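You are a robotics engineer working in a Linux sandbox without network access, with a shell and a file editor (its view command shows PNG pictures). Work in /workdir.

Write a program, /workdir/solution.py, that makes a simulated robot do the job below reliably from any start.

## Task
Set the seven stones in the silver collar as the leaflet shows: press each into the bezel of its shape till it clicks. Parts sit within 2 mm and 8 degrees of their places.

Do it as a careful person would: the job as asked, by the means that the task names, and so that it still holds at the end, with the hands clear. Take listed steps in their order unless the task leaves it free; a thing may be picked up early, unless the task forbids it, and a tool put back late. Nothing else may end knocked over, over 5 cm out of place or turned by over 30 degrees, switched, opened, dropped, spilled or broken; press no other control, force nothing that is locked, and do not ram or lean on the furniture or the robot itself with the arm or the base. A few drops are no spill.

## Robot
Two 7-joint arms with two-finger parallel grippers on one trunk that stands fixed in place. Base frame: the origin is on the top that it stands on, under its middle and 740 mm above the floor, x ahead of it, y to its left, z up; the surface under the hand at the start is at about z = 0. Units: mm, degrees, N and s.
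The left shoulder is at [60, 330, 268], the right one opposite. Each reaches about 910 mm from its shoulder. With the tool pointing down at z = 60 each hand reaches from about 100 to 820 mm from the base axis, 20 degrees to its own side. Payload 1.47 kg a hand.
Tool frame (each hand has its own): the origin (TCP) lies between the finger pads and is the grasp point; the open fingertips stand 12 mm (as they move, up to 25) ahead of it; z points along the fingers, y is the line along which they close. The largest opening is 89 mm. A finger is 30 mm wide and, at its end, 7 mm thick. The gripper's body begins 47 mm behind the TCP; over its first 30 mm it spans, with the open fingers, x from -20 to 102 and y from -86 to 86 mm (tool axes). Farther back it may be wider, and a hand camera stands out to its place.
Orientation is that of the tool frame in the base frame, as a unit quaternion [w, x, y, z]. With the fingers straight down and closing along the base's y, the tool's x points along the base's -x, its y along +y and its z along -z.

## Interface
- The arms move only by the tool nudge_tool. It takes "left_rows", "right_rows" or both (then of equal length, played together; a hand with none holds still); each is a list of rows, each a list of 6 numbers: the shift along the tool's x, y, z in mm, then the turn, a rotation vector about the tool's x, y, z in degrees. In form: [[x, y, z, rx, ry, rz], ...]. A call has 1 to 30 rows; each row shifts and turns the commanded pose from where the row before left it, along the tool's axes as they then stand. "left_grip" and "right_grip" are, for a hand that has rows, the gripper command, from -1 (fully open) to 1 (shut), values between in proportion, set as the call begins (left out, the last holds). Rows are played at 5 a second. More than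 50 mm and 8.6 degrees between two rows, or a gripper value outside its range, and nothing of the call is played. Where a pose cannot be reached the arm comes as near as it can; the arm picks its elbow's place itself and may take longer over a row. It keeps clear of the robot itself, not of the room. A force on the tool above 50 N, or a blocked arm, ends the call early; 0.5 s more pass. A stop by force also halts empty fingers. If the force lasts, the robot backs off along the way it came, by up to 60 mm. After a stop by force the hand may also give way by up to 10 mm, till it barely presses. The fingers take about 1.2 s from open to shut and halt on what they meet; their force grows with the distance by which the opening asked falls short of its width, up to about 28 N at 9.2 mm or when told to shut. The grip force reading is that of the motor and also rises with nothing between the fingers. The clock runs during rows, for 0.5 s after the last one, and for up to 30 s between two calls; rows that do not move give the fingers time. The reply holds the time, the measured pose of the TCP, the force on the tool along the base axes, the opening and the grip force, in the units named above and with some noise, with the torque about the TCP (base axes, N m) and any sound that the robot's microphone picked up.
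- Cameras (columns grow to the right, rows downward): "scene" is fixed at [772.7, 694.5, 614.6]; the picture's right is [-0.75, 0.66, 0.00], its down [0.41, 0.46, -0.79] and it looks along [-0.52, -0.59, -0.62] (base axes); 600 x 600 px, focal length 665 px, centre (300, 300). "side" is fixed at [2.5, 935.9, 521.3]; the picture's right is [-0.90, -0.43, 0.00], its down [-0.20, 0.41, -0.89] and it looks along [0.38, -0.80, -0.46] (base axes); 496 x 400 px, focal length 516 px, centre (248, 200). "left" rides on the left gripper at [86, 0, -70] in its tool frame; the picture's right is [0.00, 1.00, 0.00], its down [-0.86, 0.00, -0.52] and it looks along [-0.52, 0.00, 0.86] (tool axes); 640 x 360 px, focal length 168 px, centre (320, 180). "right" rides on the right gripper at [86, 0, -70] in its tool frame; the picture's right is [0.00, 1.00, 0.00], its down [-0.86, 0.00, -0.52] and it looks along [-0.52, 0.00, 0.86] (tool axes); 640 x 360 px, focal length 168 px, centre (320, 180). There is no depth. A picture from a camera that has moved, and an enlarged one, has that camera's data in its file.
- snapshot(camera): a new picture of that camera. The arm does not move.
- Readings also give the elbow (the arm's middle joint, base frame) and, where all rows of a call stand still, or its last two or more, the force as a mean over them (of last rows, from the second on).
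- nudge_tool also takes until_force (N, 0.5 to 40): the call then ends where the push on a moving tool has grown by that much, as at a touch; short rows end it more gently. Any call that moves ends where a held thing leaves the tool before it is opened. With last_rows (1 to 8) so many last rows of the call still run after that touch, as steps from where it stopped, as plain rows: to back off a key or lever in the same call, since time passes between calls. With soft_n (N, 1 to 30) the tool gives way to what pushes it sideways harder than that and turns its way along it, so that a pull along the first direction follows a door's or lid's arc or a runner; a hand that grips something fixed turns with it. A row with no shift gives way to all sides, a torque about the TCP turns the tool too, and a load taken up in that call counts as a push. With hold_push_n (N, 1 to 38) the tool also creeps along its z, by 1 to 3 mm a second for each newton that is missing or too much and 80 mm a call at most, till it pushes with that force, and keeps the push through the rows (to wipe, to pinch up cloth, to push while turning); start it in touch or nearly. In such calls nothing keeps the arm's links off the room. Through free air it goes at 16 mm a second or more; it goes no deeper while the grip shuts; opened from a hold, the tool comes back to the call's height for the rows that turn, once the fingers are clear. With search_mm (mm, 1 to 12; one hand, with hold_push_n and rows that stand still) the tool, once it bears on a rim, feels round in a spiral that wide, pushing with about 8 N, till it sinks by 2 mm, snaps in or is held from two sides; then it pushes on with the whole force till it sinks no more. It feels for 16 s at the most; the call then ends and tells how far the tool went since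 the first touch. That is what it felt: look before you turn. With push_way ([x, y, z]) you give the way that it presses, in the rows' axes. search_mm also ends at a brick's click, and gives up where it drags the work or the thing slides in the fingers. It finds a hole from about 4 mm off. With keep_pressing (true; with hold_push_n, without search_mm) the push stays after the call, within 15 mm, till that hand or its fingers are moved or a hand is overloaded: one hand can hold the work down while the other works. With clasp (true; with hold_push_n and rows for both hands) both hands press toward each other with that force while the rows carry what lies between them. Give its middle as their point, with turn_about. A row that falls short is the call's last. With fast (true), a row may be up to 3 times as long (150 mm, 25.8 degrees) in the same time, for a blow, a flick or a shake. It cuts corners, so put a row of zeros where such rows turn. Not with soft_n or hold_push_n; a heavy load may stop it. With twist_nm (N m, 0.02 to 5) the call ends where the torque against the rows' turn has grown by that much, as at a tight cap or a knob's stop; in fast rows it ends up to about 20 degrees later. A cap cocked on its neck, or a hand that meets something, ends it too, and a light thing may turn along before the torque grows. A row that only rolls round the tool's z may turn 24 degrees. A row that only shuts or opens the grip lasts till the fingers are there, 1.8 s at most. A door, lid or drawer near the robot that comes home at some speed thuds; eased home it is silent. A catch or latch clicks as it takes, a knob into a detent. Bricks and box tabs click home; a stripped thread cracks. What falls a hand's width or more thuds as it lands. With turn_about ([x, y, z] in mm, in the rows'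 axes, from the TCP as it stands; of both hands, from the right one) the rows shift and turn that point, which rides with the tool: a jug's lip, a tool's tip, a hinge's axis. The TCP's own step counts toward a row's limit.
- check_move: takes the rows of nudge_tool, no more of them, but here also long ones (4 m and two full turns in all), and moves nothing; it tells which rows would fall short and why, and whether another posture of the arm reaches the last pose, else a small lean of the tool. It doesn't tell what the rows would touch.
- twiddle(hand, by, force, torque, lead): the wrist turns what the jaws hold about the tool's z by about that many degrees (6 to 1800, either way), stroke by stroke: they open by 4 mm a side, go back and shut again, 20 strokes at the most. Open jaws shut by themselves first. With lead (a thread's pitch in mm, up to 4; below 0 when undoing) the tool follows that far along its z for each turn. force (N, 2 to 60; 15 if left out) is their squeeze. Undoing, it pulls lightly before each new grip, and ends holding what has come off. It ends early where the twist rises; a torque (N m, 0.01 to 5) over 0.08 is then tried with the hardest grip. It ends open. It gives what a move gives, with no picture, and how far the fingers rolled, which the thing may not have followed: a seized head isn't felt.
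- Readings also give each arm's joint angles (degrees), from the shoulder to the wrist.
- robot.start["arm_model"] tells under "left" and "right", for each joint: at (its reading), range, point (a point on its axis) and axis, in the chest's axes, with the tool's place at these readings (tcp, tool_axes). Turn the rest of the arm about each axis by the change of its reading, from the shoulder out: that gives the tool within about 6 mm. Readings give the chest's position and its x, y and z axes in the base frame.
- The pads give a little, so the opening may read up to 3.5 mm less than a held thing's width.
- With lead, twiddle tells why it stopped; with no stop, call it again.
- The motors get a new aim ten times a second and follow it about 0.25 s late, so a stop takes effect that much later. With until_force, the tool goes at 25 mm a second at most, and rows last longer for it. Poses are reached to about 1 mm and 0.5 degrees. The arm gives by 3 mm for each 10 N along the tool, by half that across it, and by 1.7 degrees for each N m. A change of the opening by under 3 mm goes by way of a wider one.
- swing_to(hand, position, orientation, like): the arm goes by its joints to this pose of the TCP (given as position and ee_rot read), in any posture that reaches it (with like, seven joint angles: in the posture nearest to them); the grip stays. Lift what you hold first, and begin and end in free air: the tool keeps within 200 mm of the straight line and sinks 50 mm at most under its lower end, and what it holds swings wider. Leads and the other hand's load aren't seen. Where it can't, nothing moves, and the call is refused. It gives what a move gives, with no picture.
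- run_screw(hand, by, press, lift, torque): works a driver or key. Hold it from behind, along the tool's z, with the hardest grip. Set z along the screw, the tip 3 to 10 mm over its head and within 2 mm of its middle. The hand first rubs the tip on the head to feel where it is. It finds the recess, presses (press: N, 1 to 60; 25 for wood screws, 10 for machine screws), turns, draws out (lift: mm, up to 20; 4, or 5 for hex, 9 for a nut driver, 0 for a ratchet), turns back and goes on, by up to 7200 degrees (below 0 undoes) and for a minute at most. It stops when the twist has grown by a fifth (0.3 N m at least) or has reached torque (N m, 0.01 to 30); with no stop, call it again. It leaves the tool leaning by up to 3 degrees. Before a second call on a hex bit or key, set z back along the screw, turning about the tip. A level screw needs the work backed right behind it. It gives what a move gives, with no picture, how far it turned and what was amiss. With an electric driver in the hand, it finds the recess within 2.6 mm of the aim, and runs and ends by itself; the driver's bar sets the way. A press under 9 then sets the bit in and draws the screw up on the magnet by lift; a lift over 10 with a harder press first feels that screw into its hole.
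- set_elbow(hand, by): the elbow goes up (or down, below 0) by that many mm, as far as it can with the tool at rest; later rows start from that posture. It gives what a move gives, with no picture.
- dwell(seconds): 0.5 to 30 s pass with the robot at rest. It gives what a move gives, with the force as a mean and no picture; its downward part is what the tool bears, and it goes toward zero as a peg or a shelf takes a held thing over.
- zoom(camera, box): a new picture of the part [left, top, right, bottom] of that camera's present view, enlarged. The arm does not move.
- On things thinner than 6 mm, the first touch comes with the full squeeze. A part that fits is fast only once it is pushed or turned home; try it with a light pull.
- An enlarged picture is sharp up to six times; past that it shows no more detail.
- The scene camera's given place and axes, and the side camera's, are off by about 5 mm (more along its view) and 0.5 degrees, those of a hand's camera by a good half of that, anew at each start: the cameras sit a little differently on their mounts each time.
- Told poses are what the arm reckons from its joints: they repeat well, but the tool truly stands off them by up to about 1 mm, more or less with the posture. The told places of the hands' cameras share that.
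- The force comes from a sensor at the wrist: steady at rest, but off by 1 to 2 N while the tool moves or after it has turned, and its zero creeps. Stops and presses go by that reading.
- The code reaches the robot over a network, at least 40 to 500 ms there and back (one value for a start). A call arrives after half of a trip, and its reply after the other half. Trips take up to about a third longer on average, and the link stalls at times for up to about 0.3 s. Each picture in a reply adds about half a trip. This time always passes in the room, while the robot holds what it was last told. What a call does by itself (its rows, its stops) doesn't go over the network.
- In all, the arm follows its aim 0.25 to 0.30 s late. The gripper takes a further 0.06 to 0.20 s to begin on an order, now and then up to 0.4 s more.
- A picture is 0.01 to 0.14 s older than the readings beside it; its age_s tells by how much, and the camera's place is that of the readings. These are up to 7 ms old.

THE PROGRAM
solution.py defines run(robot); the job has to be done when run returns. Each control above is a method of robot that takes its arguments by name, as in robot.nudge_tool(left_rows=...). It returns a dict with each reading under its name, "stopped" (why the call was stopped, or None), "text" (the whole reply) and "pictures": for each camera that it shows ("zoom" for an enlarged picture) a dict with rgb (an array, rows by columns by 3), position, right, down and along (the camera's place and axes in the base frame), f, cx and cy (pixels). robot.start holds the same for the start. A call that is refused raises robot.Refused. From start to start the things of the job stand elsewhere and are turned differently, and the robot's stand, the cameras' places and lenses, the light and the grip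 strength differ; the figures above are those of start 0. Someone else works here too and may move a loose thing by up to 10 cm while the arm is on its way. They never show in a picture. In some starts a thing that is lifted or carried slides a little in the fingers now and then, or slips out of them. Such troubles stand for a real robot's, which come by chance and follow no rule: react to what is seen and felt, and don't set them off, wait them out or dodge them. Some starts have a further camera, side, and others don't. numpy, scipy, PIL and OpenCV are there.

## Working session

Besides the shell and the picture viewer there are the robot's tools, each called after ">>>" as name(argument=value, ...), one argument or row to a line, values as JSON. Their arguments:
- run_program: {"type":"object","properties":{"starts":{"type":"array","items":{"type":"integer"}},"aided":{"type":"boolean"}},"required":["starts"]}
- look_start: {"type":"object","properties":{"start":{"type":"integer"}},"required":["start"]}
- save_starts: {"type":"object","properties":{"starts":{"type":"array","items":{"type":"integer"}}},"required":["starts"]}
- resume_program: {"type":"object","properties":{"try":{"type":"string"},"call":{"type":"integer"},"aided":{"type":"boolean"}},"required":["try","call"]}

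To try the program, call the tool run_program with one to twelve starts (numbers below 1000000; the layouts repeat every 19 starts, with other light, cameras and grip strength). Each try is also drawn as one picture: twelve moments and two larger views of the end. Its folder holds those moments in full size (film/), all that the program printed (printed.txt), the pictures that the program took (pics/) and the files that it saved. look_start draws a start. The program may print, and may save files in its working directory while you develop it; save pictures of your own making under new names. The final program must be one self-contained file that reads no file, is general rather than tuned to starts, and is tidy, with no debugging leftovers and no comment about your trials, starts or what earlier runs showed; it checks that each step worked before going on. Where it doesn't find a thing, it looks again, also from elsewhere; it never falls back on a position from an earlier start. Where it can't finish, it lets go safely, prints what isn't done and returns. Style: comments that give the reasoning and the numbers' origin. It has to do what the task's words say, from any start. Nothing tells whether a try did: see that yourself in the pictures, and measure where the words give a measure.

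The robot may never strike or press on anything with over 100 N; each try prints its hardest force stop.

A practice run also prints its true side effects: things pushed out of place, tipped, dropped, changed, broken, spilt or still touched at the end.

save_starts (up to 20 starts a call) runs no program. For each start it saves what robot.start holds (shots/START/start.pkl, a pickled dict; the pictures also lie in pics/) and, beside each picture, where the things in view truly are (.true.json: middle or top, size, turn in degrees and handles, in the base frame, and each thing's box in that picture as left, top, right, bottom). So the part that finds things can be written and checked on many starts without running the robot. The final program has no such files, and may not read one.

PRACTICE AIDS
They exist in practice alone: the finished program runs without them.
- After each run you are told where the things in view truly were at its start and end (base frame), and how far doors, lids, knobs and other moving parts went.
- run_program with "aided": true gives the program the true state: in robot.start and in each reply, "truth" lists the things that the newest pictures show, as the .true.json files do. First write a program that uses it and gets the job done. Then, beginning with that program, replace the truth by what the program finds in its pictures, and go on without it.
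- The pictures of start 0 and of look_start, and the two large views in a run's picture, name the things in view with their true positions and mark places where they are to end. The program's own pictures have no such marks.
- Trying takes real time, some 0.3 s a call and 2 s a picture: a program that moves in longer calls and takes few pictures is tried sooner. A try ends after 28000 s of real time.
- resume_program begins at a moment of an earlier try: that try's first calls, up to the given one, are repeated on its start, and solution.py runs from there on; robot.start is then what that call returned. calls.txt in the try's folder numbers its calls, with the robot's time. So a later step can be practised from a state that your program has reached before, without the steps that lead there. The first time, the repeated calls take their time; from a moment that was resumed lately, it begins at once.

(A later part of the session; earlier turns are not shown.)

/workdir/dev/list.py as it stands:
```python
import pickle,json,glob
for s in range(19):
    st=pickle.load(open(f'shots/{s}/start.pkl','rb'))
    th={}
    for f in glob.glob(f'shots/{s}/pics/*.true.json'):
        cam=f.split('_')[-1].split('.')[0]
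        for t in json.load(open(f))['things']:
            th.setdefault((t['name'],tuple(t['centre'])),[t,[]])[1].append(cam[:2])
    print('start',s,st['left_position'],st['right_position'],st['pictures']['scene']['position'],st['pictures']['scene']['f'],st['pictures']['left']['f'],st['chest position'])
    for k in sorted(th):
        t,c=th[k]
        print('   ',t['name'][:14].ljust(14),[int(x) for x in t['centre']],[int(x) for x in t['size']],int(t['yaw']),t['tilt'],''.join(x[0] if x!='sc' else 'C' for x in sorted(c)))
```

```bash
cd /workdir && cat src/3_arm.py
```

```text
# ---------------------------------------------------------------- the workplace

@dataclass(eq=False)
class Stone:
    """A loose stone, where it was last seen."""
    kind: str
    middle: np.ndarray
    weight: float
    failed_arms: list = field(default_factory=list)


class Site:
    """What stands where, and a map of heights over the table with a cell for each mm."""
    CORNER, CELLS = np.array([-200, -1000]), (1300, 2000)

    def __init__(self, collar, leaflet, shoulders):
        self.collar = self.board = collar
        self.leaflet, self.shoulders = leaflet, shoulders
        self.filled, self.stones = [], []
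        self.mats = np.zeros(self.CELLS, np.float32)
        self.heights = None
        self.redraw()

    def in_reach(self, point):
        return point[0] > -30 and min(norm(point[:2] - shoulder) for shoulder in self.shoulders) < 900

    def on_board(self, point, margin):
        local = place(inv(self.board), point)[:2]
        return bool(np.all((local > BOARD.min(0) - margin) & (local < BOARD.max(0) + margin)))

    def board_block(self):
        return place(self.board, np.vstack([at_height(BOARD, -FLOOR), at_height(BOARD, 0)]))

    def cells(self, points):
        index = np.round(np.asarray(points)[..., :2] - self.CORNER).astype(int)
        index = np.clip(index, 0, np.array(self.CELLS) - 1)
        return index[..., 0], index[..., 1]

    def note_mats(self, views, stone):
        """Tell mat from bare table around a stone, and fill in what the stone hides."""
        span = np.arange(-45, 46)
        points = lattice(span, span, [MAT_TOP / 2]) + np.r_[np.round(stone.middle[:2]), 0]
        mat = table = 0
        for view in views:
            own = cv2.dilate(view.stone_mask(stone.kind).astype(np.uint8), None,
                             iterations=int(2 * view.scale_at(stone.middle)) + 1) > 0
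            pixels = view.project(points)
            mat = mat + np.nan_to_num(view.read(view.likeness(PAPER, .12) * ~own, pixels))
            table = table + np.nan_to_num(view.read(view.likeness(TABLE, .12) * ~own, pixels))
        lead = (mat - table).reshape(len(span), -1)
        lead = cv2.GaussianBlur(lead, (0, 0), 1) + .1 * cv2.GaussianBlur(lead, (0, 0), 7)
        self.mats[self.cells(points)] = MAT_TOP * (lead.ravel() > 0)

    def redraw(self, without=None):
        """Draw the height map anew, leaving out the stone that is being handled."""
        shapes = [(place(self.board, at_height(outline, 0)), top) for outline, top in (
            (BOARD, BOARD_TOP), (PLATE, FLOOR), (DISC_MIDDLE + (DISC_RADIUS + 6) * NORMALS, DISC_TOP),
            (PINS[0], FLOOR + RIM), (PINS[1], FLOOR + RIM))]
        shapes += [(place(self.collar, seat.wall), FLOOR + RIM) for seat in SEATS]
        shapes += [(place(self.collar, seat.stone), FLOOR + TOP) for seat in self.filled]
        shapes += [(stone.middle[:2] + (np.ptp(OUTLINE[stone.kind][:, 0]) / 2 + 3) * NORMALS, stone.middle[2] + 10)
                   for stone in self.stones if stone is not without]
        self.heights = self.mats.copy()
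        for points, top in sorted(shapes, key=lambda shape: shape[1]):
            corners = np.stack(self.cells(points)[::-1], 1).astype(np.int32)
            cv2.fillConvexPoly(self.heights, cv2.convexHull(corners), float(top))

    def headroom(self, points):
        """The least height of these points over what lies beneath them."""
        return (points[:, 2] - self.heights[self.cells(points)]).min()

    def misfit_to_ground(self, body):
        """How far a body floats over, or is sunk in, the ground. Edges in the map may be 3 off."""
        ground = np.array([self.heights[self.cells(body[:, :2] + 3 * way)] for way in NORMALS[::6]])
        floating, sunk = (body[:, 2] - ground.max(0)).min(), (ground.min(0) - body[:, 2]).max()
        hollow = RIM if self.on_board(body.mean(0), 0) else 0      # the map has the bezels solid
        return max(floating, sunk - hollow, 0)

    def leaflet_gap(self, points):
        x, y, z = place(inv(self.leaflet), points).T
        before = (z * LEAFLET_RUN - x * LEAFLET_TOP) / np.hypot(LEAFLET_RUN, LEAFLET_TOP)
        section = np.max([before, -x, x - LEAFLET_DEPTH, z - LEAFLET_TOP, 0 * x], 0)
        return np.hypot(section, np.maximum(abs(y) - LEAFLET_HALF, 0)).min()

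    def clear_of_robot(self, points):
        """Whether the points keep off the arms' columns and the post between them."""
        low = points[points[:, 2] < 330, :2]
        columns = [(shoulder, 72) for shoulder in self.shoulders] + [(0, 50)]
        return all(np.all(norm(low - axis, axis=1) > radius) for axis, radius in columns)


# ---------------------------------------------------------------- the arms

STILL = [[0.0] * 6]


class Arm:
    """One arm: its readings, its camera, and paths that keep off the things on the table.

    Paths are straight in the arm's own terms (reach, swing about the shoulder, height,
    roll of the camera away from outward, two tilts). So the hand goes round the arm's
    column, and the wrist never rolls through its stop, which lies toward the shoulder.
    """

    def __init__(self, robot, side):
        self.robot, self.side, self.reply = robot, side, robot.start
        self.aim = self.pose
        self.sounds = []
        model = robot.start["arm_model"][side]
        chest = np.eye(4)
        chest[:3] = np.c_[np.transpose(robot.start["chest axes"]), robot.start["chest position"]]
        self.zero, self.limits = np.array(model["at"]), np.array(model["range"])
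        self.points, self.axes = place(chest, model["point"]), np.array(model["axis"]) @ chest[:3, :3].T
        self.zero_tool = self.pose
        self.shoulder = self.points[0, :2]
        self.roll_sign = -np.sign(self.axes[6] @ self.zero_tool[:3, 2])
        # At rest the hand is high over its own side, and its camera looks across the table.
        self.rest = self.from_terms([280, 0, 420, 90 * np.sign(self.shoulder[1]), 0, 0])
        self.mount = np.eye(4)
        self.lens = View(robot.start["pictures"][side])
        self.table_tint = self.find_table_tint(self.lens)

    @staticmethod
    def find_table_tint(view):
        """The table is the greenest large surface below the hand."""
        pixels = view.project(lattice(np.arange(100, 600, 10), np.arange(-420, 420, 10), [0]))
        tints = np.stack([view.read(view.tint[..., c], pixels) for c in range(3)], 1)
        tints = tints[np.isfinite(tints[:, 0])]
        paleness = tints[:, 0] + tints[:, 1]
        return np.median(tints[paleness < np.percentile(paleness, 10) + .12], 0)

    # Readings

    @property
    def pose(self):
        w, x, y, z = self.reply[self.side + "_ee_rot"]
        return frame(self.reply[self.side + "_position"], Rotation.from_quat([x, y, z, w]).as_rotvec(degrees=True))

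    @property
    def joints(self):
        return np.array(self.reply[self.side + "_joint angles"], float)

    @property
    def opening(self):
        return self.reply[self.side + "_grip_width"]

    def look(self, points):
        """A new picture, enlarged to hold these points; it is sharp up to six times."""
        size = np.array(self.lens.hidden.shape[::-1])
        pixels = np.clip(self.lens.pixels(place(inv(self.pose @ CAMERA @ self.mount), points)), 0, size)
        half = size / 2 * np.clip((np.ptp(pixels, axis=0) / size).max(), 1 / 6, .9)
        middle = np.clip((pixels.min(0) + pixels.max(0)) / 2, half, size - half)
        reply = self.robot.zoom(camera=self.side, box=np.r_[middle - half, middle + half].round(2).tolist())
        self.listen(reply)
        view = View(reply["pictures"]["zoom"], self.table_tint, self.mount)
        view.hidden = view.cover([place(self.pose, block) for block in finger_blocks(self.opening)])
        return view

    def listen(self, reply):
        heard = str(reply.get("heard", ""))
        self.sounds += sorted((word for word in ("snap", "click", "pop") if word in heard), key=heard.rfind)

    # Planning

    def to_terms(self, pose):
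        out = pose[:2, 3] - self.shoulder
        local = level(0, 0, 0, -bearing(out)) @ pose
        tilt = turn_onto([0, 0, -1], local[:3, 2])
        return np.r_[norm(out), bearing(out), pose[2, 3], bearing((frame(turn=-tilt) @ local)[:, 0]), tilt[:2]]

    def from_terms(self, terms):
        reach, swing, z, roll, *tilt = terms
        return level(*self.shoulder, 0, swing) @ frame((reach, 0, z), (*tilt, 0)) @ level(0, 0, 0, roll) @ DOWN

    @staticmethod
    def easy_lean(reach):
        """Upright, the elbow is folded at a reach of 235 and straight at 700; beyond, the hand leans."""
        return .225 * max(240 - reach, 0) - min(.28 * max(reach - 680, 0), 50)

    def links(self, joints):
        """The joints' points and axes and the tool's pose at these angles."""
        moved, points, axes = np.eye(4), [], []
        for point, axis, angle in zip(self.points, self.axes, joints - self.zero):
            points.append(place(moved, point))
            axes.append(moved[:3, :3] @ axis)
            joint = frame(turn=axis * angle)
            joint[:3, 3] = point - joint[:3, :3] @ point
            moved = moved @ joint
        return np.array(points), np.array(axes), moved @ self.zero_tool

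    def posture(self, pose, joints, site):
        """The angles near these that give the pose with the elbow up; None if strained or unclear."""
        for _ in range(12):
            points, axes, tool = self.links(joints)
            turn = cv2.Rodrigues(pose[:3, :3] @ tool[:3, :3].T)[0].ravel()
            miss = np.r_[(pose[:3, 3] - tool[:3, 3]) / 200, turn]     # 200 mm weigh as one radian
            if norm(miss) < .005:
                break
            slope = np.vstack([np.cross(axes, tool[:3, 3] - points).T / 200, axes.T])
            back = slope.T @ inv(slope @ slope.T + 1e-3 * np.eye(6))
            relax = -.1 * np.radians(joints) * [0, 0, 1, 0, 0, 0, 0]
            change = back @ miss + relax - back @ slope @ relax
            joints = joints + np.degrees(change) * min(1, .4 / abs(change).max())
        else:
            return None
        if np.any(joints < self.limits[:, 0] + 3) or np.any(joints > self.limits[:, 1] - 3):
            return None
        wrist = place(pose, [0, 0, -247])
        spine = np.vstack([np.linspace(points[3], points[4], 8), np.linspace(wrist, points[6], 3)])
        return joints if site.leaflet_gap(spine) > 75 else None     # the links are up to 60 in radius

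    def follow(self, poses, joints, site, opening, headroom=None):
        """The angles after going through these poses; None if the arm can't, or would touch something."""
        hand = np.vstack([finger_points(opening, opening), HOUSING])
        for pose in poses:
            points = place(pose, hand)
            if (site.leaflet_gap(points) < 8 or not site.clear_of_robot(points)
                    or headroom is not None and site.headroom(points) < headroom):
                return None
        for pose in poses:
            joints = self.posture(pose, joints, site)
            if joints is None:
                break
        return joints

    def stretch(self, corners):
        """Poses along straight lines between terms, a row (50 mm, 8.6 degrees) apart at most."""
        poses = []
        for a, b in zip(corners, corners[1:]):
            coarse = [self.from_terms(terms) for terms in np.linspace(a, b, 7)]
            steps = np.array([step_between(p, q) for p, q in zip(coarse, coarse[1:])])
            count = 6 * max(norm(steps[:, :3], axis=1).max() / 40, norm(steps[:, 3:], axis=1).max() / 8)
            poses += [self.from_terms(terms) for terms in np.linspace(a, b, int(count) + 2)[1:]]
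        return poses

    def route(self, start, goal, joints, site, opening, headroom):
        """A clear path and the angles at its end, or None: direct, else drawn in and then also higher."""
        a, b = self.to_terms(start), self.to_terms(goal)
        ways = [[]]
        for z in (0, 150, 340):
            near_a, near_b = (np.r_[290, end[1], max(end[2], z), end[3], 0, 0] for end in (a, b))
            over_a, over_b = (np.r_[end[:2], max(end[2] + 30, z), end[3:]] for end in (a, b))
            ways += [[near_a], [near_b], [near_a, near_b], [over_a, over_b]]
        for way in ways:
            poses = self.stretch([a, *way, b])
            end = self.follow(poses, joints, site, opening, headroom)
            if end is not None:
                return poses, end
        return None

    def can_hold(self, pose, site, opening, headroom=None):
        """A quick test of one pose, come to from an easy upright one."""
        terms = self.to_terms(pose)
        if abs(terms[3]) > 150:
            return False
        easy = np.r_[380, terms[1], 150, terms[3], 0, 0]
        joints = np.array([terms[1] * np.sign(self.axes[0, 2]), -10, 0, 143, 0, 47, terms[3] * self.roll_sign])
        points = place(pose, np.vstack([finger_points(opening, opening), HOUSING]))
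        if not site.clear_of_robot(points):
            return False
        halfway = self.posture(self.from_terms((easy + terms) / 2), joints, site)
        return self.follow([pose], joints if halfway is None else halfway, site, opening, headroom) is not None

    def rows_for(self, poses):
        return [step_between(a, b).tolist() for a, b in zip([self.aim] + poses, poses)]

    def confirms(self, poses):
        """Whether the robot itself finds all these poses in reach."""
        picks = np.unique(np.linspace(0, len(poses) - 1, 30).round().astype(int))
        try:
            reply = self.robot.check_move(**{self.side + "_rows": self.rows_for([poses[i] for i in picks])})
        except self.robot.Refused:
            return False
        return "fall short" not in reply["text"]

    # Moving

    def nudge(self, rows, opening=None, **options):
        """Play rows. Returns whether all were played out; if not, the aim is where the tool got."""
        if opening is not None:
            options[self.side + "_grip"] = float(np.clip(1 - 2 * opening / OPEN, -1, 1))
        self.reply = self.robot.nudge_tool(**{self.side + "_rows": rows}, **options)
        self.listen(self.reply)
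        done = not self.reply["stopped"] and "out of reach" not in self.reply["text"]
        if not done or "hold_push_n" in options:
            self.aim = self.pose
        return done

    def travel(self, poses, opening=None):
        for first in range(0, len(poses), 29):
            part = poses[first:first + 29]
            if not self.nudge(self.rows_for(part) + STILL, opening):
                raise Setback(f"the {self.side} arm did not get there ({self.reply['stopped'] or 'out of reach'})")
            self.aim = part[-1]

    def line(self, goal, pace=25):
        step = step_between(self.aim, goal)
        count = int(max(norm(step[:3]) / pace, norm(step[3:]) / 6)) + 1
        return [self.aim @ frame(step[:3] * i / count, step[3:] * i / count) for i in range(1, count + 1)]

    def feel_to(self, goal, force=5):
        """Go slowly, ending at a touch. Returns how far short of the goal that was."""
        if self.nudge(self.rows_for(self.line(goal, 3)), until_force=force):
            self.aim = goal
        return norm(self.aim[:3, 3] - goal[:3, 3])

    def settle(self, tolerance):
        """Take out what the tool lags its aim by. Small steps overshoot, so each is cut short."""
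        for _ in range(3):
            miss = step_between(self.pose, self.aim)
            if norm(miss[:3]) < tolerance and norm(miss[3:]) < .5 or norm(miss[:3]) > 10:
                break
            self.nudge([(.7 * miss).tolist()] + STILL)

    def grip(self, opening):
        self.nudge(STILL, opening)

    def rise(self, z):
        if self.aim[2, 3] < z - 1:
            self.travel(self.line(raised(self.aim, z - self.aim[2, 3])))

    def leave_start(self):
        """Go to rest by way of a height at which nothing on the table is in the way."""
        start = self.to_terms(self.aim)
        start[3] = self.roll_sign * self.joints[6] + wrap(start[3] - self.roll_sign * self.joints[6])
        above = np.r_[start[:2], max(start[2], 360), start[3:]]
        self.travel(self.stretch([start, above, self.to_terms(self.rest)]), OPEN)

    def go(self, goal, site, opening=OPEN):
        """Take the empty hand there. Returns False, without moving, if there is no way."""
        found = self.route(self.aim, goal, self.joints, site, max(opening, self.opening), 4)
        if found is None or not self.confirms(found[0]):
            return False
        self.travel(found[0], opening)
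        return True
```

```bash
cd /workdir && cat src/4_job.py; cat src/hooks.py; cat dev/build.sh; ls dev runs
```

```text
# ---------------------------------------------------------------- the job

class Job:
    def __init__(self, robot):
        self.robot = robot
        self.arms = [Arm(robot, "left"), Arm(robot, "right")]
        self.site = None

    def overview(self):
        table = lattice([0, 420, 850], [-520, 0, 520], [0])
        return [arm.look(table[table[:, 1] * arm.shoulder[1] >= 0]) for arm in self.arms]

    def note_stones(self, views):
        sightings = [found for view in views for found in spot_stones(view, self.site)]
        stones = []
        for kind, middle, weight in sorted(sightings, key=lambda found: -found[2]):
            same = [stone for stone in stones if stone.kind == kind and norm(stone.middle - middle) < 17]
            if same:
                same[0].weight += weight
            else:
                stones.append(Stone(kind, middle, weight))
        self.site.stones = stones
        self.site.redraw()

    def calibrate(self, arm):
        site = self.site
        walls = [seat.wall for seat in SEATS]
        middle = place(site.collar, [35, 0, 0])
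        outward = bearing(middle[:2] - arm.shoulder)
        views = []
        for roll in np.array([110, 35, -35, -110]) * np.sign(arm.shoulder[1]):
            pose = level(*middle[:2] - 40 * heading(outward + roll), 115, outward + roll) @ DOWN
            if arm.go(pose, site):
                views.append(arm.look(place(site.collar, at_height(PLATE[PLATE[:, 0] < 95], 0))))

        def to_cameras(x):
            collar = site.collar @ level(x[0], x[1], 0, x[2])
            return [inv(frame(x[3:6], x[6:9])) @ view.from_base @ frame(slack[:3]) @ collar @ frame(turn=slack[3:])
                    for view, slack in zip(views, x[9:].reshape(-1, 6))]

        spread = [10, 10, 5, 4, 4, 4, .2, .2, .2] + [.1, .1, .1, .02, .02, .02] * len(views)
        x, share = fit_edges(views, walls, to_cameras, spread, (9, 7, 5, 3, 1.5, .8, .8), gold_edge)
        site.collar = site.board = site.collar @ level(x[0], x[1], 0, x[2])
        arm.mount = arm.mount @ frame(x[3:6], x[6:9])
        site.redraw()

    def viewpoints(self, arm, middle):
        outward = bearing(middle[:2] - arm.shoulder)
        for back, roll in product((15, 60, 110), range(-120, 121, 20)):
            way = heading(outward + roll)
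            out = middle[:2] + back * way - arm.shoulder
            pose = arm.from_terms([norm(out), bearing(out), max(middle[2], 12) + 62 + .4 * back,
                                   wrap(outward + roll - bearing(out)), 0, arm.easy_lean(norm(out))])
            u, v = arm.lens.pixels(place(inv(pose @ CAMERA), middle)) - arm.lens.centre
            if not (abs(u) < 200 and -140 < v < 0 or abs(u) < 30 and 0 <= v < 90):
                continue
            foot = middle + np.r_[10 * way, -3]
            eye = place(pose, CAMERA[:3, 3])
            sight = foot + np.outer(np.arange(4, 50, 2), (eye - foot) / norm(eye - foot))
            yield pose, roll, back + 200 * (self.site.headroom(sight) < 0)

    def study(self, arm, stone):
        site = self.site
        site.redraw(without=stone)
        views, rolls = [], []
        for _ in range(2):
            now = arm.to_terms(arm.aim)[3]

            def cost(option):
                _, roll, penalty = option
                if not rolls:
                    return penalty + .2 * abs(roll - now) + .5 * abs(abs(roll) - 40)
                return penalty + 2 * abs(abs(roll - rolls[0]) - 80) + .2 * abs(roll)

            for pose, roll, _ in sorted(self.viewpoints(arm, stone.middle), key=cost):
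                if all(abs(roll - other) >= 40 for other in rolls) and arm.can_hold(pose, site, OPEN, 8) and arm.go(pose, site):
                    break
            else:
                raise Setback("no viewpoint")
            rolls.append(roll)
            views.append(arm.look(stone.middle + lattice([-20, 20], [-20, 20], [-8, 8])))
        site.note_mats(views, stone)
        site.redraw(without=stone)
        return measure_stone(views, stone.kind, stone.middle, site)


def run(robot):
    job = Job(robot)
    for arm in job.arms:
        arm.leave_start()
    views = job.overview()
    collar = find_board(views)
    site = job.site = Site(collar, find_leaflet(views, collar), [arm.shoulder for arm in job.arms])
    job.note_stones(views)
    for arm in job.arms:
        job.calibrate(arm)
        P = place(site.collar, [*DISC_MIDDLE, 0])
        arm.go(level(P[0], P[1], 62, 0) @ DOWN, site, 20)
        arm.travel(arm.line(raised(arm.aim, -7)))
        arm.nudge(STILL * 8, hold_push_n=4)
        log('touch', arm.side, arm.pose[:3, 3], arm.reply[arm.side + '_ft_force'])
        arm.rise(90)
        for stone in site.stones:
            if (stone.middle[1] > 0) == (arm.side == 'left'):
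                try:
                    job.study(arm, stone)
                except Setback as e:
                    log('SETBACK', stone, e)
        log('rest', arm.go(arm.rest, site), arm.joints)


# ======== development hooks
import pickle as _pk, time as _time, traceback as _tb, os as _os
np.set_printoptions(precision=2, suppress=True, linewidth=200)
_LOG = open('log.txt', 'w'); _S = {'truth': {}, 't': 0, 'n': 0, 'rec': [], 'data': []}
def log(*a): print(f"[{_S['n']} {_S['t']:.0f}s]", *a, file=_LOG, flush=True)
def _strip(r):
    r = dict(r); r['pictures'] = {c: dict(p, rgb=cv2.imencode('.png', np.asarray(p['rgb']))[1]) for c, p in r.get('pictures', {}).items()}
    return r
class _Rec:
    def __init__(s, robot):
        s._r = robot; s.start = robot.start; s.Refused = robot.Refused; _S['rec'].append(('start', {}, _strip(s.start))); _S['truth'] = s.start.get('truth') or []; _S['truth0'] = _S['truth']
    def __getattr__(s, name):
        def call(**k):
            _S['n'] += 1
            try: r = getattr(s._r, name)(**k)
            except s.Refused as e:
                log('REFUSED', name, e); _S['rec'].append((name, k, str(e))); raise
            _S['rec'].append((name, k, _strip(r))); _S['t'] = r.get('time', _S['t'])
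            if r.get('pictures'): _S['truth'] = r.get('truth') or []
            if name == 'check_move':
                if 'fall short' in r['text']: log('  check:', r['text'][:200])
            elif name != 'zoom':
                h = 'left' if 'left_rows' in k or k.get('hand') == 'left' else 'right'
                ex = {a[:40]: b for a, b in r.items() if not (a.startswith(('left_', 'right_', 'stopped ')) or a in ('text', 'truth', 'pictures', 'time', 'chest position', 'chest axes') or 'allow' in a) and b is not None}
                log('   .', name[:5], h[0], len(k.get(h + '_rows', [])), {a: round(b, 2) for a, b in k.items() if isinstance(b, (int, float))} or '', r[h + '_position'], 'F', r[h + '_ft_force'], 'w', r[h + '_grip_width'], 'q', [round(x) for x in r[h + '_joint angles']], ex or '')
            elif r.get('heard'): log('heard', r['heard'])
            return r
        return call
def _true(name, p=None, key='truth'):
    c = [t for t in _S[key] if name in t['name']]
    return min(c, key=lambda t: 0 if p is None else norm(np.array(t['centre']) - p)) if c else None
def _cmp(kind, T):
    c = place(T, [-5 if kind == 'teardrop' else 0, 0, 6.3]); t = _true(kind, c)
    s = f'{kind} {c} yaw {bearing(T[:, 0]):.1f} tilt {tilt_of(T):.1f}'
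    if t: s += f" | err {c - t['centre']} dyaw {0 if kind == 'round' else wrap(bearing(T[:, 0]) - t['yaw'] - (45 if kind == 'square' else 90), SYMMETRY[kind]):.1f} truetilt {t['tilt']}"
    return s
_vi = View.__init__
def _vinit(s, picture, *a):
    _vi(s, picture, *a); s.n = _S['n']; s.args = a; s.rgb = picture['rgb']
View.__init__ = _vinit
def _wrap(owner, name, after):
    g = globals() if owner is None else None
    f = g[name] if g else getattr(owner, name, None)
    if f is None: return
    def w(*a, **k):
        t0 = _time.process_time()
        try: r = f(*a, **k)
        except Setback as e:
            log('SETBACK in', name, e); raise
        _S['cpu'] = round(_time.process_time() - t0, 1); after(r, *a, **k); return r
    if g: g[name] = w
    else: setattr(owner, name, w)
_wrap(None, 'best_match', lambda r, *a: log('  match', r[0][:3, 3], round(bearing(r[0][:, 0]), 1), round(r[1], 2), 'cpu', _S['cpu']))
def _lf(r, *a):
    t = _true('leaflet', key='truth0')
    if t and r is not None: log('leaflet err', place(r, [96.5, 0, 133]) - t['centre'], round(wrap(bearing(r[:, 0]) - 90 - t['yaw']), 1))
_wrap(None, 'find_leaflet', _lf)
_wrap(None, 'fit_edges', lambda r, v, b, t, s, re, st: log('  gold' if st is gold_edge else '    edges', r[0][:9 if st is gold_edge else 6], round(r[1], 2)))
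def _ms(r, views, kind, near, site):
    log('STONE', _cmp(kind, r) if r is not None else (kind, near, None), 'cpu', _S['cpu'])
    i, j = site.cells(near)
    _S['data'].append(dict(views=[(v.n, v.args, np.packbits(v.hidden)) for v in views], kind=kind, near=near.copy(), truth=_true(kind, near), collar=site.collar, leaflet=site.leaflet, filled=[SEATS.index(s) for s in site.filled], result=r))
_wrap(None, 'measure_stone', _ms)
def _ns(r, job, *a, **k):
    out = []
    for s in job.site.stones:
        t = _true(s.kind, s.middle) ; out.append(f"{s.kind[:2]}({s.middle[0]:.0f},{s.middle[1]:.0f}) w{s.weight:.0f}" + (f" e{norm(s.middle - t['centre']):.0f}" if t else ''))
    log('stones', len(out), ', '.join(out))
_wrap(Job, 'note_stones', _ns)
_wrap(Job, 'calibrate', lambda r, job, arm: log('calib', arm.side, job.site.collar[:3, 3], round(bearing(job.site.collar[:, 0]), 2), step_between(np.eye(4), arm.mount)))
#MORE
_run = run
def run(robot):
    t0 = _time.time()
    try: _run(_Rec(robot))
    except Exception: log('CRASH', _tb.format_exc()); print('CRASH')
    log('end real', round(_time.time() - t0), 'cpu', round(_time.process_time()))
    _pk.dump((_S['rec'], _S['data']), open('rec.pkl', 'wb'))
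cd /workdir; cat src/[1-9]_*.py > solution.py
[ "$1" = final ] || cat src/hooks.py >> solution.py
python3 -m py_compile solution.py
dev:
a.png
all_scene.png
b.png
base.py
build.sh
col.py
geo0.py
geo1.py
geo2.py
geo3.py
he0.npy
list.py
mont.py
sheet.py

runs:
002_start0
003_start0
004_start0
005_start0
006_start0
```

```bash
cd /workdir && python3 dev/list.py | head -150; ls runs/006_start0 runs/006_start0/film; cat runs/006_start0/log.txt | grep -v '  edges' | cut -c1-220 | head -70
```

```text
start 0 [357.6, 158.7, 330.1] [418.8, -196.6, 279.9] [772.7 694.5 614.6] 665.1 168.5 [0.0, -0.1, 267.9]
    beige stone ma [254, 431, 3] [140, 140, 5] -66 0 lrCs
    beige stone ma [412, -99, 3] [140, 140, 5] -111 0 lrCs
    leaflet        [597, 224, 133] [420, 193, 265] -86 0 lrCs
    oval stone     [369, -165, 10] [20, 28, 13] 110 19 lrCs
    oval stone     [454, 466, 6] [20, 28, 13] -167 0 lrCs
    round stone    [186, 151, 6] [18, 18, 13] 50 0 lrCs
    round stone    [209, 198, 6] [18, 18, 13] -171 0 lrCs
    silver collar  [363, 170, 25] [191, 185, 7] -90 0 lrCs
    square stone   [169, 432, 9] [27, 27, 13] 1 15 lrCs
    square stone   [223, 44, 6] [27, 27, 13] -77 0 lrCs
    teardrop stone [461, -115, 11] [27, 37, 13] 149 0 lrCs
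start 1 [383.8, -77.4, 326.2] [410.9, -491.8, 292.4] [559.5 582.2 646.7] 685.5 168.5 [-0.1, 0.0, 267.9]
    beige stone ma [240, -265, 3] [140, 140, 5] -90 0 lrCs
    leaflet        [494, 77, 133] [420, 193, 265] -85 0 lrCs
    oval stone     [343, 257, 6] [20, 28, 13] -119 0 lrCs
    oval stone     [403, -244, 6] [20, 28, 13] 134 0 lrCs
    round stone    [233, 219, 11] [18, 18, 13] -56 0 lrCs
    round stone    [315, 176, 9] [18, 18, 13] 34 27 lrCs
    silver collar  [263, -30, 25] [191, 185, 7] -90 0 lrCs
    square stone   [56, -173, 6] [27, 27, 13] 52 0 lrCs
    square stone   [115, 240, 6] [27, 27, 13] 159 0 lrCs
    teardrop stone [237, -420, 6] [27, 37, 13] -162 0 lrCs
start 2 [368.1, 134.0, 353.9] [359.8, -153.6, 363.2] [-177.3 -364.9  786.4] 768.5 168.5 [0.1, -0.1, 268.2]
    beige stone ma [193, -120, 3] [140, 140, 5] -58 0 lrCs
    beige stone ma [290, 355, 3] [140, 140, 5] -90 0 lrCs
    leaflet        [580, 189, 133] [420, 193, 265] -90 0 lrCs
    oval stone     [104, 192, 6] [20, 28, 13] -17 0 lrCs
    oval stone     [285, -149, 10] [20, 28, 13] 52 21 lrCs
    round stone    [157, 329, 6] [18, 18, 13] 81 0 lrCs
    round stone    [189, 169, 6] [18, 18, 13] 112 0 lrCs
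    silver collar  [313, 120, 25] [191, 185, 7] -90 0 lrCs
    square stone   [153, 237, 6] [27, 27, 13] -55 0 lrCs
    square stone   [265, -96, 10] [27, 27, 13] 33 19 lrCs
    teardrop stone [201, -63, 11] [27, 37, 13] -12 0 lrCs
start 3 [384.8, 73.0, 350.4] [364.1, -285.4, 328.7] [-165.  -428.   839.7] 719.9 168.5 [-0.0, -0.2, 268.1]
    beige stone ma [338, 195, 3] [140, 140, 5] -92 0 lrCs
    beige stone ma [340, -265, 3] [140, 140, 5] -90 0 lrCs
    leaflet        [610, 16, 133] [420, 193, 265] -95 0 lrCs
    oval stone     [225, -130, 6] [20, 28, 13] 91 0 lrCs
    oval stone     [331, 117, 9] [20, 28, 13] -66 18 lrCs
    round stone    [131, 133, 6] [18, 18, 13] -39 0 lrCs
    round stone    [215, 283, 6] [18, 18, 13] 165 0 lrCs
    silver collar  [363, -30, 25] [191, 185, 7] -90 0 lrCs
    square stone   [196, -195, 6] [27, 27, 13] 118 0 lrCs
    square stone   [381, 316, 6] [27, 27, 13] 53 0 lrCs
    teardrop stone [485, -258, 6] [27, 37, 13] 9 0 lrCs
start 4 [388.8, 48.2, 287.8] [453.6, -319.0, 258.7] [ 75.8 707.5 729.1] 703.4 168.5 [0.0, -0.0, 268.0]
    beige stone ma [260, 244, 3] [140, 140, 5] -98 0 lrCs
    beige stone ma [340, -265, 3] [140, 140, 5] -90 0 lrCs
    leaflet        [629, -44, 133] [420, 193, 265] -89 0 lrCs
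    oval stone     [149, -76, 6] [20, 28, 13] -108 0 lrCs
    oval stone     [229, -102, 6] [20, 28, 13] -157 0 lrCs
    round stone    [219, 291, 11] [18, 18, 13] -91 0 lrCs
    round stone    [427, 175, 6] [18, 18, 13] 128 0 lrCs
    silver collar  [363, -30, 25] [191, 185, 7] -90 0 lrCs
    square stone   [372, 130, 6] [27, 27, 13] 34 0 lrCs
    square stone   [481, -319, 6] [27, 27, 13] -151 0 lrCs
    teardrop stone [129, -139, 6] [27, 37, 13] -151 0 lrCs
start 5 [398.9, 235.5, 284.9] [366.4, -137.7, 326.7] [ 205.4 -643.2  671.1] 702.5 168.5 [0.0, -0.0, 268.0]
    beige stone ma [336, -173, 3] [140, 140, 5] -87 0 lrCs
    beige stone ma [446, 310, 3] [140, 140, 5] -119 0 lrCs
    green stock tu [681, 470, 35] [56, 56, 70] -90 0 lrCs
    leaflet        [630, -36, 133] [420, 193, 265] -89 0 lrCs
    oval stone     [461, -137, 6] [20, 28, 13] -130 0 lrCs
    oval stone     [490, 323, 11] [20, 28, 13] 104 0 lrCs
    round stone    [361, 315, 9] [18, 18, 13] 130 22 lrCs
    round stone    [372, 447, 6] [18, 18, 13] -143 0 lrCs
    silver collar  [363, 70, 25] [191, 185, 7] -90 0 lrCs
    square stone   [150, 217, 6] [27, 27, 13] 100 0 lrCs
    square stone   [337, -127, 11] [27, 27, 13] -33 0 lrCs
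    teardrop stone [166, -27, 6] [27, 37, 13] -24 0 lrCs
start 6 [381.5, 89.5, 363.2] [354.3, -298.9, 320.5] [-152.1 -477.4  873.1] 750.2 168.5 [0.1, -0.1, 267.9]
    beige stone ma [340, 255, 3] [140, 140, 5] -90 0 lrCs
    beige stone ma [359, -206, 3] [140, 140, 5] -93 0 lrCs
    leaflet        [612, 54, 133] [420, 193, 265] -84 0 lrCs
    oval stone     [139, -146, 6] [20, 28, 13] -40 0 lrCs
    oval stone     [169, 54, 6] [20, 28, 13] 155 0 lrCs
    round stone    [202, 133, 6] [18, 18, 13] 13 0 lrCs
    round stone    [446, 271, 6] [18, 18, 13] 93 0 lrCs
    silver collar  [363, 20, 25] [191, 185, 7] -90 0 lrCs
    square stone   [412, -350, 6] [27, 27, 13] 17 0 lrCs
    square stone   [453, 218, 6] [27, 27, 13] -53 0 lrCs
    teardrop stone [316, -231, 11] [27, 37, 13] 132 0 lrCs
start 7 [386.3, 63.5, 293.7] [412.1, -339.8, 279.8] [877.1 293.9 746.9] 537.5 168.5 [-0.1, 0.3, 268.0]
    beige stone ma [236, 188, 3] [140, 140, 5] -86 0 lrCs
    beige stone ma [340, -265, 3] [140, 140, 5] -90 0 lrCs
    leaflet        [597, -107, 133] [420, 193, 265] -88 0 lrCs
    oval stone     [171, -229, 6] [20, 28, 13] 18 0 lrCs
    oval stone     [385, 205, 6] [20, 28, 13] -149 0 lrCs
    round stone    [218, 30, 6] [18, 18, 13] -72 0 lrCs
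    round stone    [428, 278, 6] [18, 18, 13] 30 0 lrCs
    silver collar  [363, -30, 25] [191, 185, 7] -90 0 lrCs
    square stone   [157, 236, 10] [27, 27, 13] 169 19 lrCs
    square stone   [159, -45, 6] [27, 27, 13] 161 0 lrCs
    teardrop stone [491, -360, 6] [27, 37, 13] 42 0 lrCs
start 8 [374.0, 272.9, 358.6] [388.1, -52.8, 334.6] [ 144.4 -566.7  690.3] 824.2 168.5 [0.1, 0.2, 268.1]
    beige stone ma [340, -165, 3] [140, 140, 5] -90 0 lrCs
    beige stone ma [383, 300, 3] [140, 140, 5] -113 0 lrCs
    leaflet        [592, -20, 133] [420, 193, 265] -90 0 lrCs
    oval stone     [335, 312, 11] [20, 28, 13] -164 0 lrCs
    oval stone     [456, -154, 6] [20, 28, 13] 90 0 lrCs
    round stone    [437, 263, 11] [18, 18, 13] 114 0 lrCs
    round stone    [453, 310, 11] [18, 18, 13] 137 0 lrCs
    silver collar  [363, 70, 25] [191, 185, 7] -90 0 lrCs
    square stone   [179, 163, 6] [27, 27, 13] 74 0 lrCs
    square stone   [381, -73, 6] [27, 27, 13] 172 0 lrCs
    teardrop stone [254, 222, 6] [27, 37, 13] 141 0 lrCs
start 9 [462.5, 19.2, 284.8] [382.7, -376.2, 320.7] [456.5 648.1 650. ] 636.6 168.5 [-0.1, 0.0, 268.1]
    beige stone ma [202, -244, 3] [140, 140, 5] -96 0 lrCs
    beige stone ma [295, 222, 3] [140, 140, 5] -90 0 lrCs
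    leaflet        [572, 5, 133] [420, 193, 265] -91 0 lrCs
    oval stone     [351, 301, 9] [20, 28, 13] -84 18 lrCs
    oval stone     [361, -335, 6] [20, 28, 13] 147 0 lrCs
    round stone    [151, 131, 6] [18, 18, 13] 135 0 lrCs
    round stone    [410, 188, 6] [18, 18, 13] 47 0 lrCs
    silver collar  [313, -30, 25] [191, 185, 7] -90 0 lrCs
    square stone   [326, -201, 6] [27, 27, 13] -89 0 lrCs
    square stone   [359, 204, 11] [27, 27, 13] -107 0 lrCs
    teardrop stone [149, -181, 11] [27, 37, 13] -20 0 lrCs
start 10 [384.4, 72.0, 294.4] [343.3, -189.0, 349.4] [ 53.9 762.8 624.4] 663.2 168.5 [0.1, -0.0, 267.9]
    beige stone ma [246, 296, 3] [140, 140, 5] -77 0 lrCs
    beige stone ma [296, -149, 3] [140, 140, 5] -80 0 lrCs
    leaflet        [621, 100, 133] [420, 193, 265] -89 0 lrCs
    oval stone     [164, 344, 11] [20, 28, 13] 98 0 lrCs
    oval stone     [427, -89, 6] [20, 28, 13] 37 0 lrCs
    round stone    [371, 369, 6] [18, 18, 13] -92 0 lrCs
    round stone    [454, 223, 6] [18, 18, 13] 175 0 lrCs
    silver collar  [363, 70, 25] [191, 185, 7] -90 0 lrCs
    square stone   [240, 235, 11] [27, 27, 13] -83 0 lrCs
    square stone   [257, -217, 11] [27, 27, 13] -102 0 lrCs
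    teardrop stone [425, -260, 6] [27, 37, 13] 144 0 lrCs
start 11 [373.9, 117.1, 346.4] [394.0, -243.5, 273.6] [-189.9 -543.4 1153.8] 824.2 168.5 [-0.1, -0.1, 267.9]
    beige stone ma [274, -117, 3] [140, 140, 5] -77 0 lrCs
    beige stone ma [341, 370, 3] [140, 140, 5] -86 0 lrCs
    leaflet        [603, 133, 133] [420, 193, 265] -92 0 lrCs
    oval stone     [387, 501, 6] [20, 28, 13] 79 0 lrCs
    oval stone     [402, -175, 6] [20, 28, 13] -82 0 lrCs
    round stone    [228, 140, 6] [18, 18, 13] -112 0 lrCs
    round stone    [456, 291, 6] [18, 18, 13] 65 0 lrCs
    silver collar  [363, 120, 25] [191, 185, 7] -90 0 lrCs
    square stone   [162, 13, 6] [27, 27, 13] -102 0 lrCs
    square stone   [312, 306, 11] [27, 27, 13] 101 0 lrCs
    teardrop stone [260, -199, 10] [27, 37, 13] -37 17 lrCs
start 12 [353.8, 167.7, 346.6] [343.6, -187.7, 362.1] [926.6 157.5 709.6] 576.8 168.5 [-0.0, 0.1, 268.1]
    beige stone ma [300, 283, 3] [140, 140, 5] -98 0 lrCs
    beige stone ma [305, -207, 3] [140, 140, 5] -63 0 lrCs
    leaflet        [612, 90, 133] [420, 193, 265] -90 0 lrCs
    oval stone     [281, 216, 11] [20, 28, 13] -59 0 lrCs
    oval stone     [394, -246, 10] [20, 28, 13] 111 24 lrCs
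runs/006_start0:
calls.txt
film
film.png
log.txt
pics
printed.txt
rec.pkl
solution.py

runs/006_start0/film:
00_0s.png
01_16s.png
02_29s.png
03_44s.png
04_55s.png
05_68s.png
06_86s.png
07_97s.png
08_108s.png
09_122s.png
10_138s.png
11_148s.png
[1 7s]    . nudge l 30 {'left_grip': -1.0} [349.9, 302.9, 410.7] F [0.5, -0.2, -1.1] w 88.9 q [5, -33, 0, 117, 0, 96, 48] 
[2 9s]    . nudge l 7 {'left_grip': -1.0} [340.1, 329.8, 421.2] F [0.2, -0.5, -0.7] w 88.9 q [-9, -35, 5, 116, 3, 99, 86] 
[3 16s]    . nudge r 30 {'right_grip': -1.0} [362.7, -304.8, 407.2] F [-0.4, 1.5, -2.2] w 88.9 q [26, -33, -13, 116, -7, 96, 40] 
[4 19s]    . nudge r 9 {'right_grip': -1.0} [340.1, -330.6, 421.7] F [-0.3, 0.8, -1.4] w 88.9 q [8, -35, -5, 116, -3, 99, 93] 
[6 19s]   match [372.89 174.73  24.  ] 0.8 2.48 cpu 0.4
[6 19s]   match [ 856.89 -286.34   24.  ] 90.6 1.14 cpu 0.3
[6 19s]   match [ 788.81 -422.97   24.  ] -125.7 0.75 cpu 0.3
[6 19s]   match [503.73 220.54   0.  ] 3.9 0.8 cpu 0.3
[6 19s] leaflet err [3.01 3.12 0.  ] -0.1
[6 19s] stones 7 ov(454,471) w17 e6, sq(169,436) w17 e4, ov(366,-163) w11 e4, te(458,-114) w10 e4, sq(219,44) w15 e5, ro(186,157) w7 e7, ro(208,205) w6 e8
[8 25s]    . nudge l 11 {'left_grip': -1.0} [333.0, 133.6, 116.5] F [0.4, -0.2, -0.8] w 88.9 q [2, -19, 35, 153, 15, 44, 105] 
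[11 30s]    . nudge l 11 {'left_grip': -1.0} [300.1, 169.3, 115.9] F [0.7, -0.2, -1.0] w 88.9 q [17, -27, 18, 162, 12, 45, 31] 
[14 34s]    . nudge l 10 {'left_grip': -1.0} [322.5, 209.7, 116.0] F [0.3, -0.2, -0.8] w 88.9 q [25, -26, -1, 162, 0, 44, -39] 
[17 38s]    . nudge l 11 {'left_grip': -1.0} [370.1, 200.2, 115.9] F [0.2, -0.2, -0.3] w 88.9 q [37, -16, -15, 153, -6, 43, -112] 
[18 38s]   gold [-2.98 -3.77 -0.86 -1.26  4.1   2.55  0.02  0.09  0.05] 0.83
[18 38s] calib left [301.48 169.91  24.  ] -0.02 [-1.26  4.1   2.55  0.02  0.09  0.05]
[20 44s]    . nudge l 19 {'left_grip': 0.55} [390.5, 169.2, 63.9] F [0.7, -0.3, -1.0] w 20.2 q [26, -1, 0, 150, 0, 32, 26] 
[21 46s]    . nudge l 2  [390.5, 169.7, 56.8] F [0.4, -0.3, -0.9] w 20.2 q [26, 0, 0, 150, 0, 30, 26] 
[22 48s]    . nudge l 8 {'hold_push_n': 4} [390.9, 169.5, 52.5] F [0.0, -0.5, 3.4] w 20.2 q [26, 1, 0, 150, 0, 29, 26] 
[22 48s] touch left [390.9 169.5  52.5] [0.0, -0.5, 3.4]
[23 50s]    . nudge l 3  [390.3, 169.5, 87.6] F [0.3, -0.2, -1.0] w 20.2 q [26, -5, 0, 149, 0, 36, 26] 
[25 54s]    . nudge l 13 {'left_grip': -1.0} [459.0, 485.0, 77.6] F [0.7, -0.2, -0.8] w 88.9 q [-1, 7, -20, 137, 4, 37, 36] 
[28 58s]    . nudge l 12 {'left_grip': -1.0} [440.3, 481.0, 78.4] F [0.1, 0.2, -0.6] w 88.9 q [3, 4, -25, 141, 3, 36, 116] 
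[29 58s] STONE oval [455.55 465.91   6.5 ] yaw 103.1 tilt 0.0 | err [ 1.55 -0.09  0.5 ] dyaw 0.1 truetilt 0 cpu 0.2
[31 62s]    . nudge l 9 {'left_grip': -1.0} [169.3, 450.8, 78.4] F [0.3, 0.0, -0.9] w 88.9 q [-15, -42, -39, 172, -26, 64, 58] 
[34 67s]    . nudge l 11 {'left_grip': -1.0} [182.7, 437.3, 78.4] F [0.4, 0.0, -1.0] w 88.9 q [3, -50, -53, 170, -37, 71, -6] 
[35 67s] STONE ('square', array([169.29, 436.48,   9.  ]), None) cpu 0.0
[37 72s]    . nudge l 17 {'left_grip': -1.0} [215.0, 29.0, 77.9] F [0.3, 0.1, -0.6] w 88.9 q [92, -10, -31, 154, -9, 35, -32] 
[40 77s]    . nudge l 12 {'left_grip': -1.0} [232.4, 38.6, 77.6] F [0.2, -0.3, -0.7] w 88.9 q [83, -9, -24, 155, -7, 34, 44] 
[41 77s] STONE square [223.05  44.68   4.65] yaw 57.6 tilt 0.0 | err [ 0.05  0.68 -1.35] dyaw -0.4 truetilt 0 cpu 0.2
[43 80s]    . nudge l 5 {'left_grip': -1.0} [200.0, 153.6, 77.9] F [0.3, -0.5, -0.9] w 88.9 q [70, -35, -23, 172, -19, 45, 51] 
[46 84s]    . nudge l 11 {'left_grip': -1.0} [184.5, 141.2, 78.0] F [0.2, -0.1, -0.7] w 88.9 q [87, -38, -38, 172, -31, 48, -15] 
[47 84s] STONE round [186.67 150.49   6.31] yaw 22.6 tilt 0.0 | err [ 0.67 -0.51  0.31] dyaw 0.0 truetilt 0 cpu 0.1
[49 87s]    . nudge l 3 {'left_grip': -1.0} [209.3, 189.7, 78.0] F [0.3, -0.3, -0.6] w 88.9 q [76, -41, -40, 172, -31, 55, -14] 
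[52 92s]    . nudge l 11 {'left_grip': -1.0} [222.0, 203.9, 77.9] F [0.4, -0.6, -1.0] w 88.9 q [59, -36, -27, 172, -20, 51, 52] 
[53 92s] STONE round [208.91 197.95   5.61] yaw -39.1 tilt 0.0 | err [-0.09 -0.05 -0.39] dyaw 0.0 truetilt 0 cpu 0.1
[55 96s]    . nudge l 13 {'left_grip': -1.0} [338.6, 328.7, 418.7] F [0.1, -0.1, -0.8] w 88.9 q [30, -38, -17, 116, -11, 100, 105] 
[55 96s] rest True [ 30.3 -37.6 -17.4 116.1 -11.  100.1 104.6]
[57 102s]    . nudge r 21 {'right_grip': -1.0} [309.4, 200.2, 117.3] F [-0.3, 1.0, -1.7] w 88.9 q [44, 31, 24, 96, -15, 56, 123] 
[60 106s]    . nudge r 11 {'right_grip': -1.0} [300.1, 152.0, 117.4] F [-0.4, 1.2, -2.2] w 88.9 q [29, 25, 38, 109, -19, 52, 51] 
[63 110s]    . nudge r 10 {'right_grip': -1.0} [340.5, 129.8, 116.7] F [-0.1, 0.7, -1.3] w 88.9 q [15, 29, 49, 109, -27, 54, -19] 
[66 115s]    . nudge r 11 {'right_grip': -1.0} [376.0, 163.5, 117.4] F [0.0, -0.4, 0.3] w 88.9 q [13, 44, 58, 95, -41, 65, -89] 
[67 115s]   gold [ 0.2   0.64  0.58  0.15  1.09  6.48  0.02 -0.34 -0.23] 0.82
[67 115s] calib right [301.68 170.55  24.  ] 0.56 [ 0.15  1.09  6.48  0.02 -0.34 -0.23]
[69 122s]    . nudge r 23 {'right_grip': 0.55} [389.5, 171.2, 65.0] F [-0.4, 1.0, -2.3] w 19.4 q [37, 38, 24, 94, -19, 52, 68] 
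[70 123s]    . nudge r 2  [389.5, 171.5, 57.1] F [-0.2, 1.2, -2.2] w 19.4 q [37, 39, 24, 94, -19, 51, 68] 
[71 126s]    . nudge r 8 {'hold_push_n': 4} [389.3, 171.7, 52.5] F [-1.9, -1.8, 3.6] w 20.2 q [37, 40, 24, 94, -20, 50, 69] 
[71 126s] touch right [389.3 171.7  52.5] [-1.9, -1.8, 3.6]
[72 127s]    . nudge r 3  [389.4, 171.3, 86.7] F [-0.1, 1.1, -2.4] w 19.4 q [37, 36, 25, 94, -18, 54, 68] 
[74 131s]    . nudge r 11 {'right_grip': -1.0} [380.0, -167.3, 74.8] F [0.0, 1.0, -2.3] w 88.9 q [8, -5, 19, 151, 3, 34, 36] 
[77 135s]    . nudge r 12 {'right_grip': -1.0} [370.9, -150.5, 75.3] F [-0.2, 0.7, -2.0] w 88.9 q [15, -5, 16, 151, 3, 34, -40] 
[78 135s] STONE oval [ 370.03 -164.78    9.19] yaw 16.9 tilt 19.6 | err [ 1.03  0.22 -0.81] dyaw -3.1 truetilt 19 cpu 0.2
[80 138s]    . nudge r 4 {'right_grip': -1.0} [463.8, -100.6, 75.8] F [0.2, 0.6, -2.0] w 88.9 q [15, 13, 15, 129, -5, 39, -35] 
[83 143s]    . nudge r 12 {'right_grip': -1.0} [472.3, -117.7, 75.2] F [-0.3, 0.8, -2.1] w 88.9 q [22, 12, 5, 130, -1, 38, 39] 
[84 143s] STONE teardrop [ 461.5  -114.89    9.51] yaw -119.7 tilt 0.0 | err [ 0.5   0.11 -1.49] dyaw 1.3 truetilt 0 cpu 0.3
[86 148s]    . nudge r 13 {'right_grip': -1.0} [338.4, -332.1, 414.7] F [-0.1, 0.7, -1.4] w 88.9 q [1, -35, -1, 118, 0, 98, 90] 
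[86 148s] rest True [  1.3 -35.4  -1.1 117.5  -0.5  97.8  90.4]
[86 148s] end real 135 cpu 5
```

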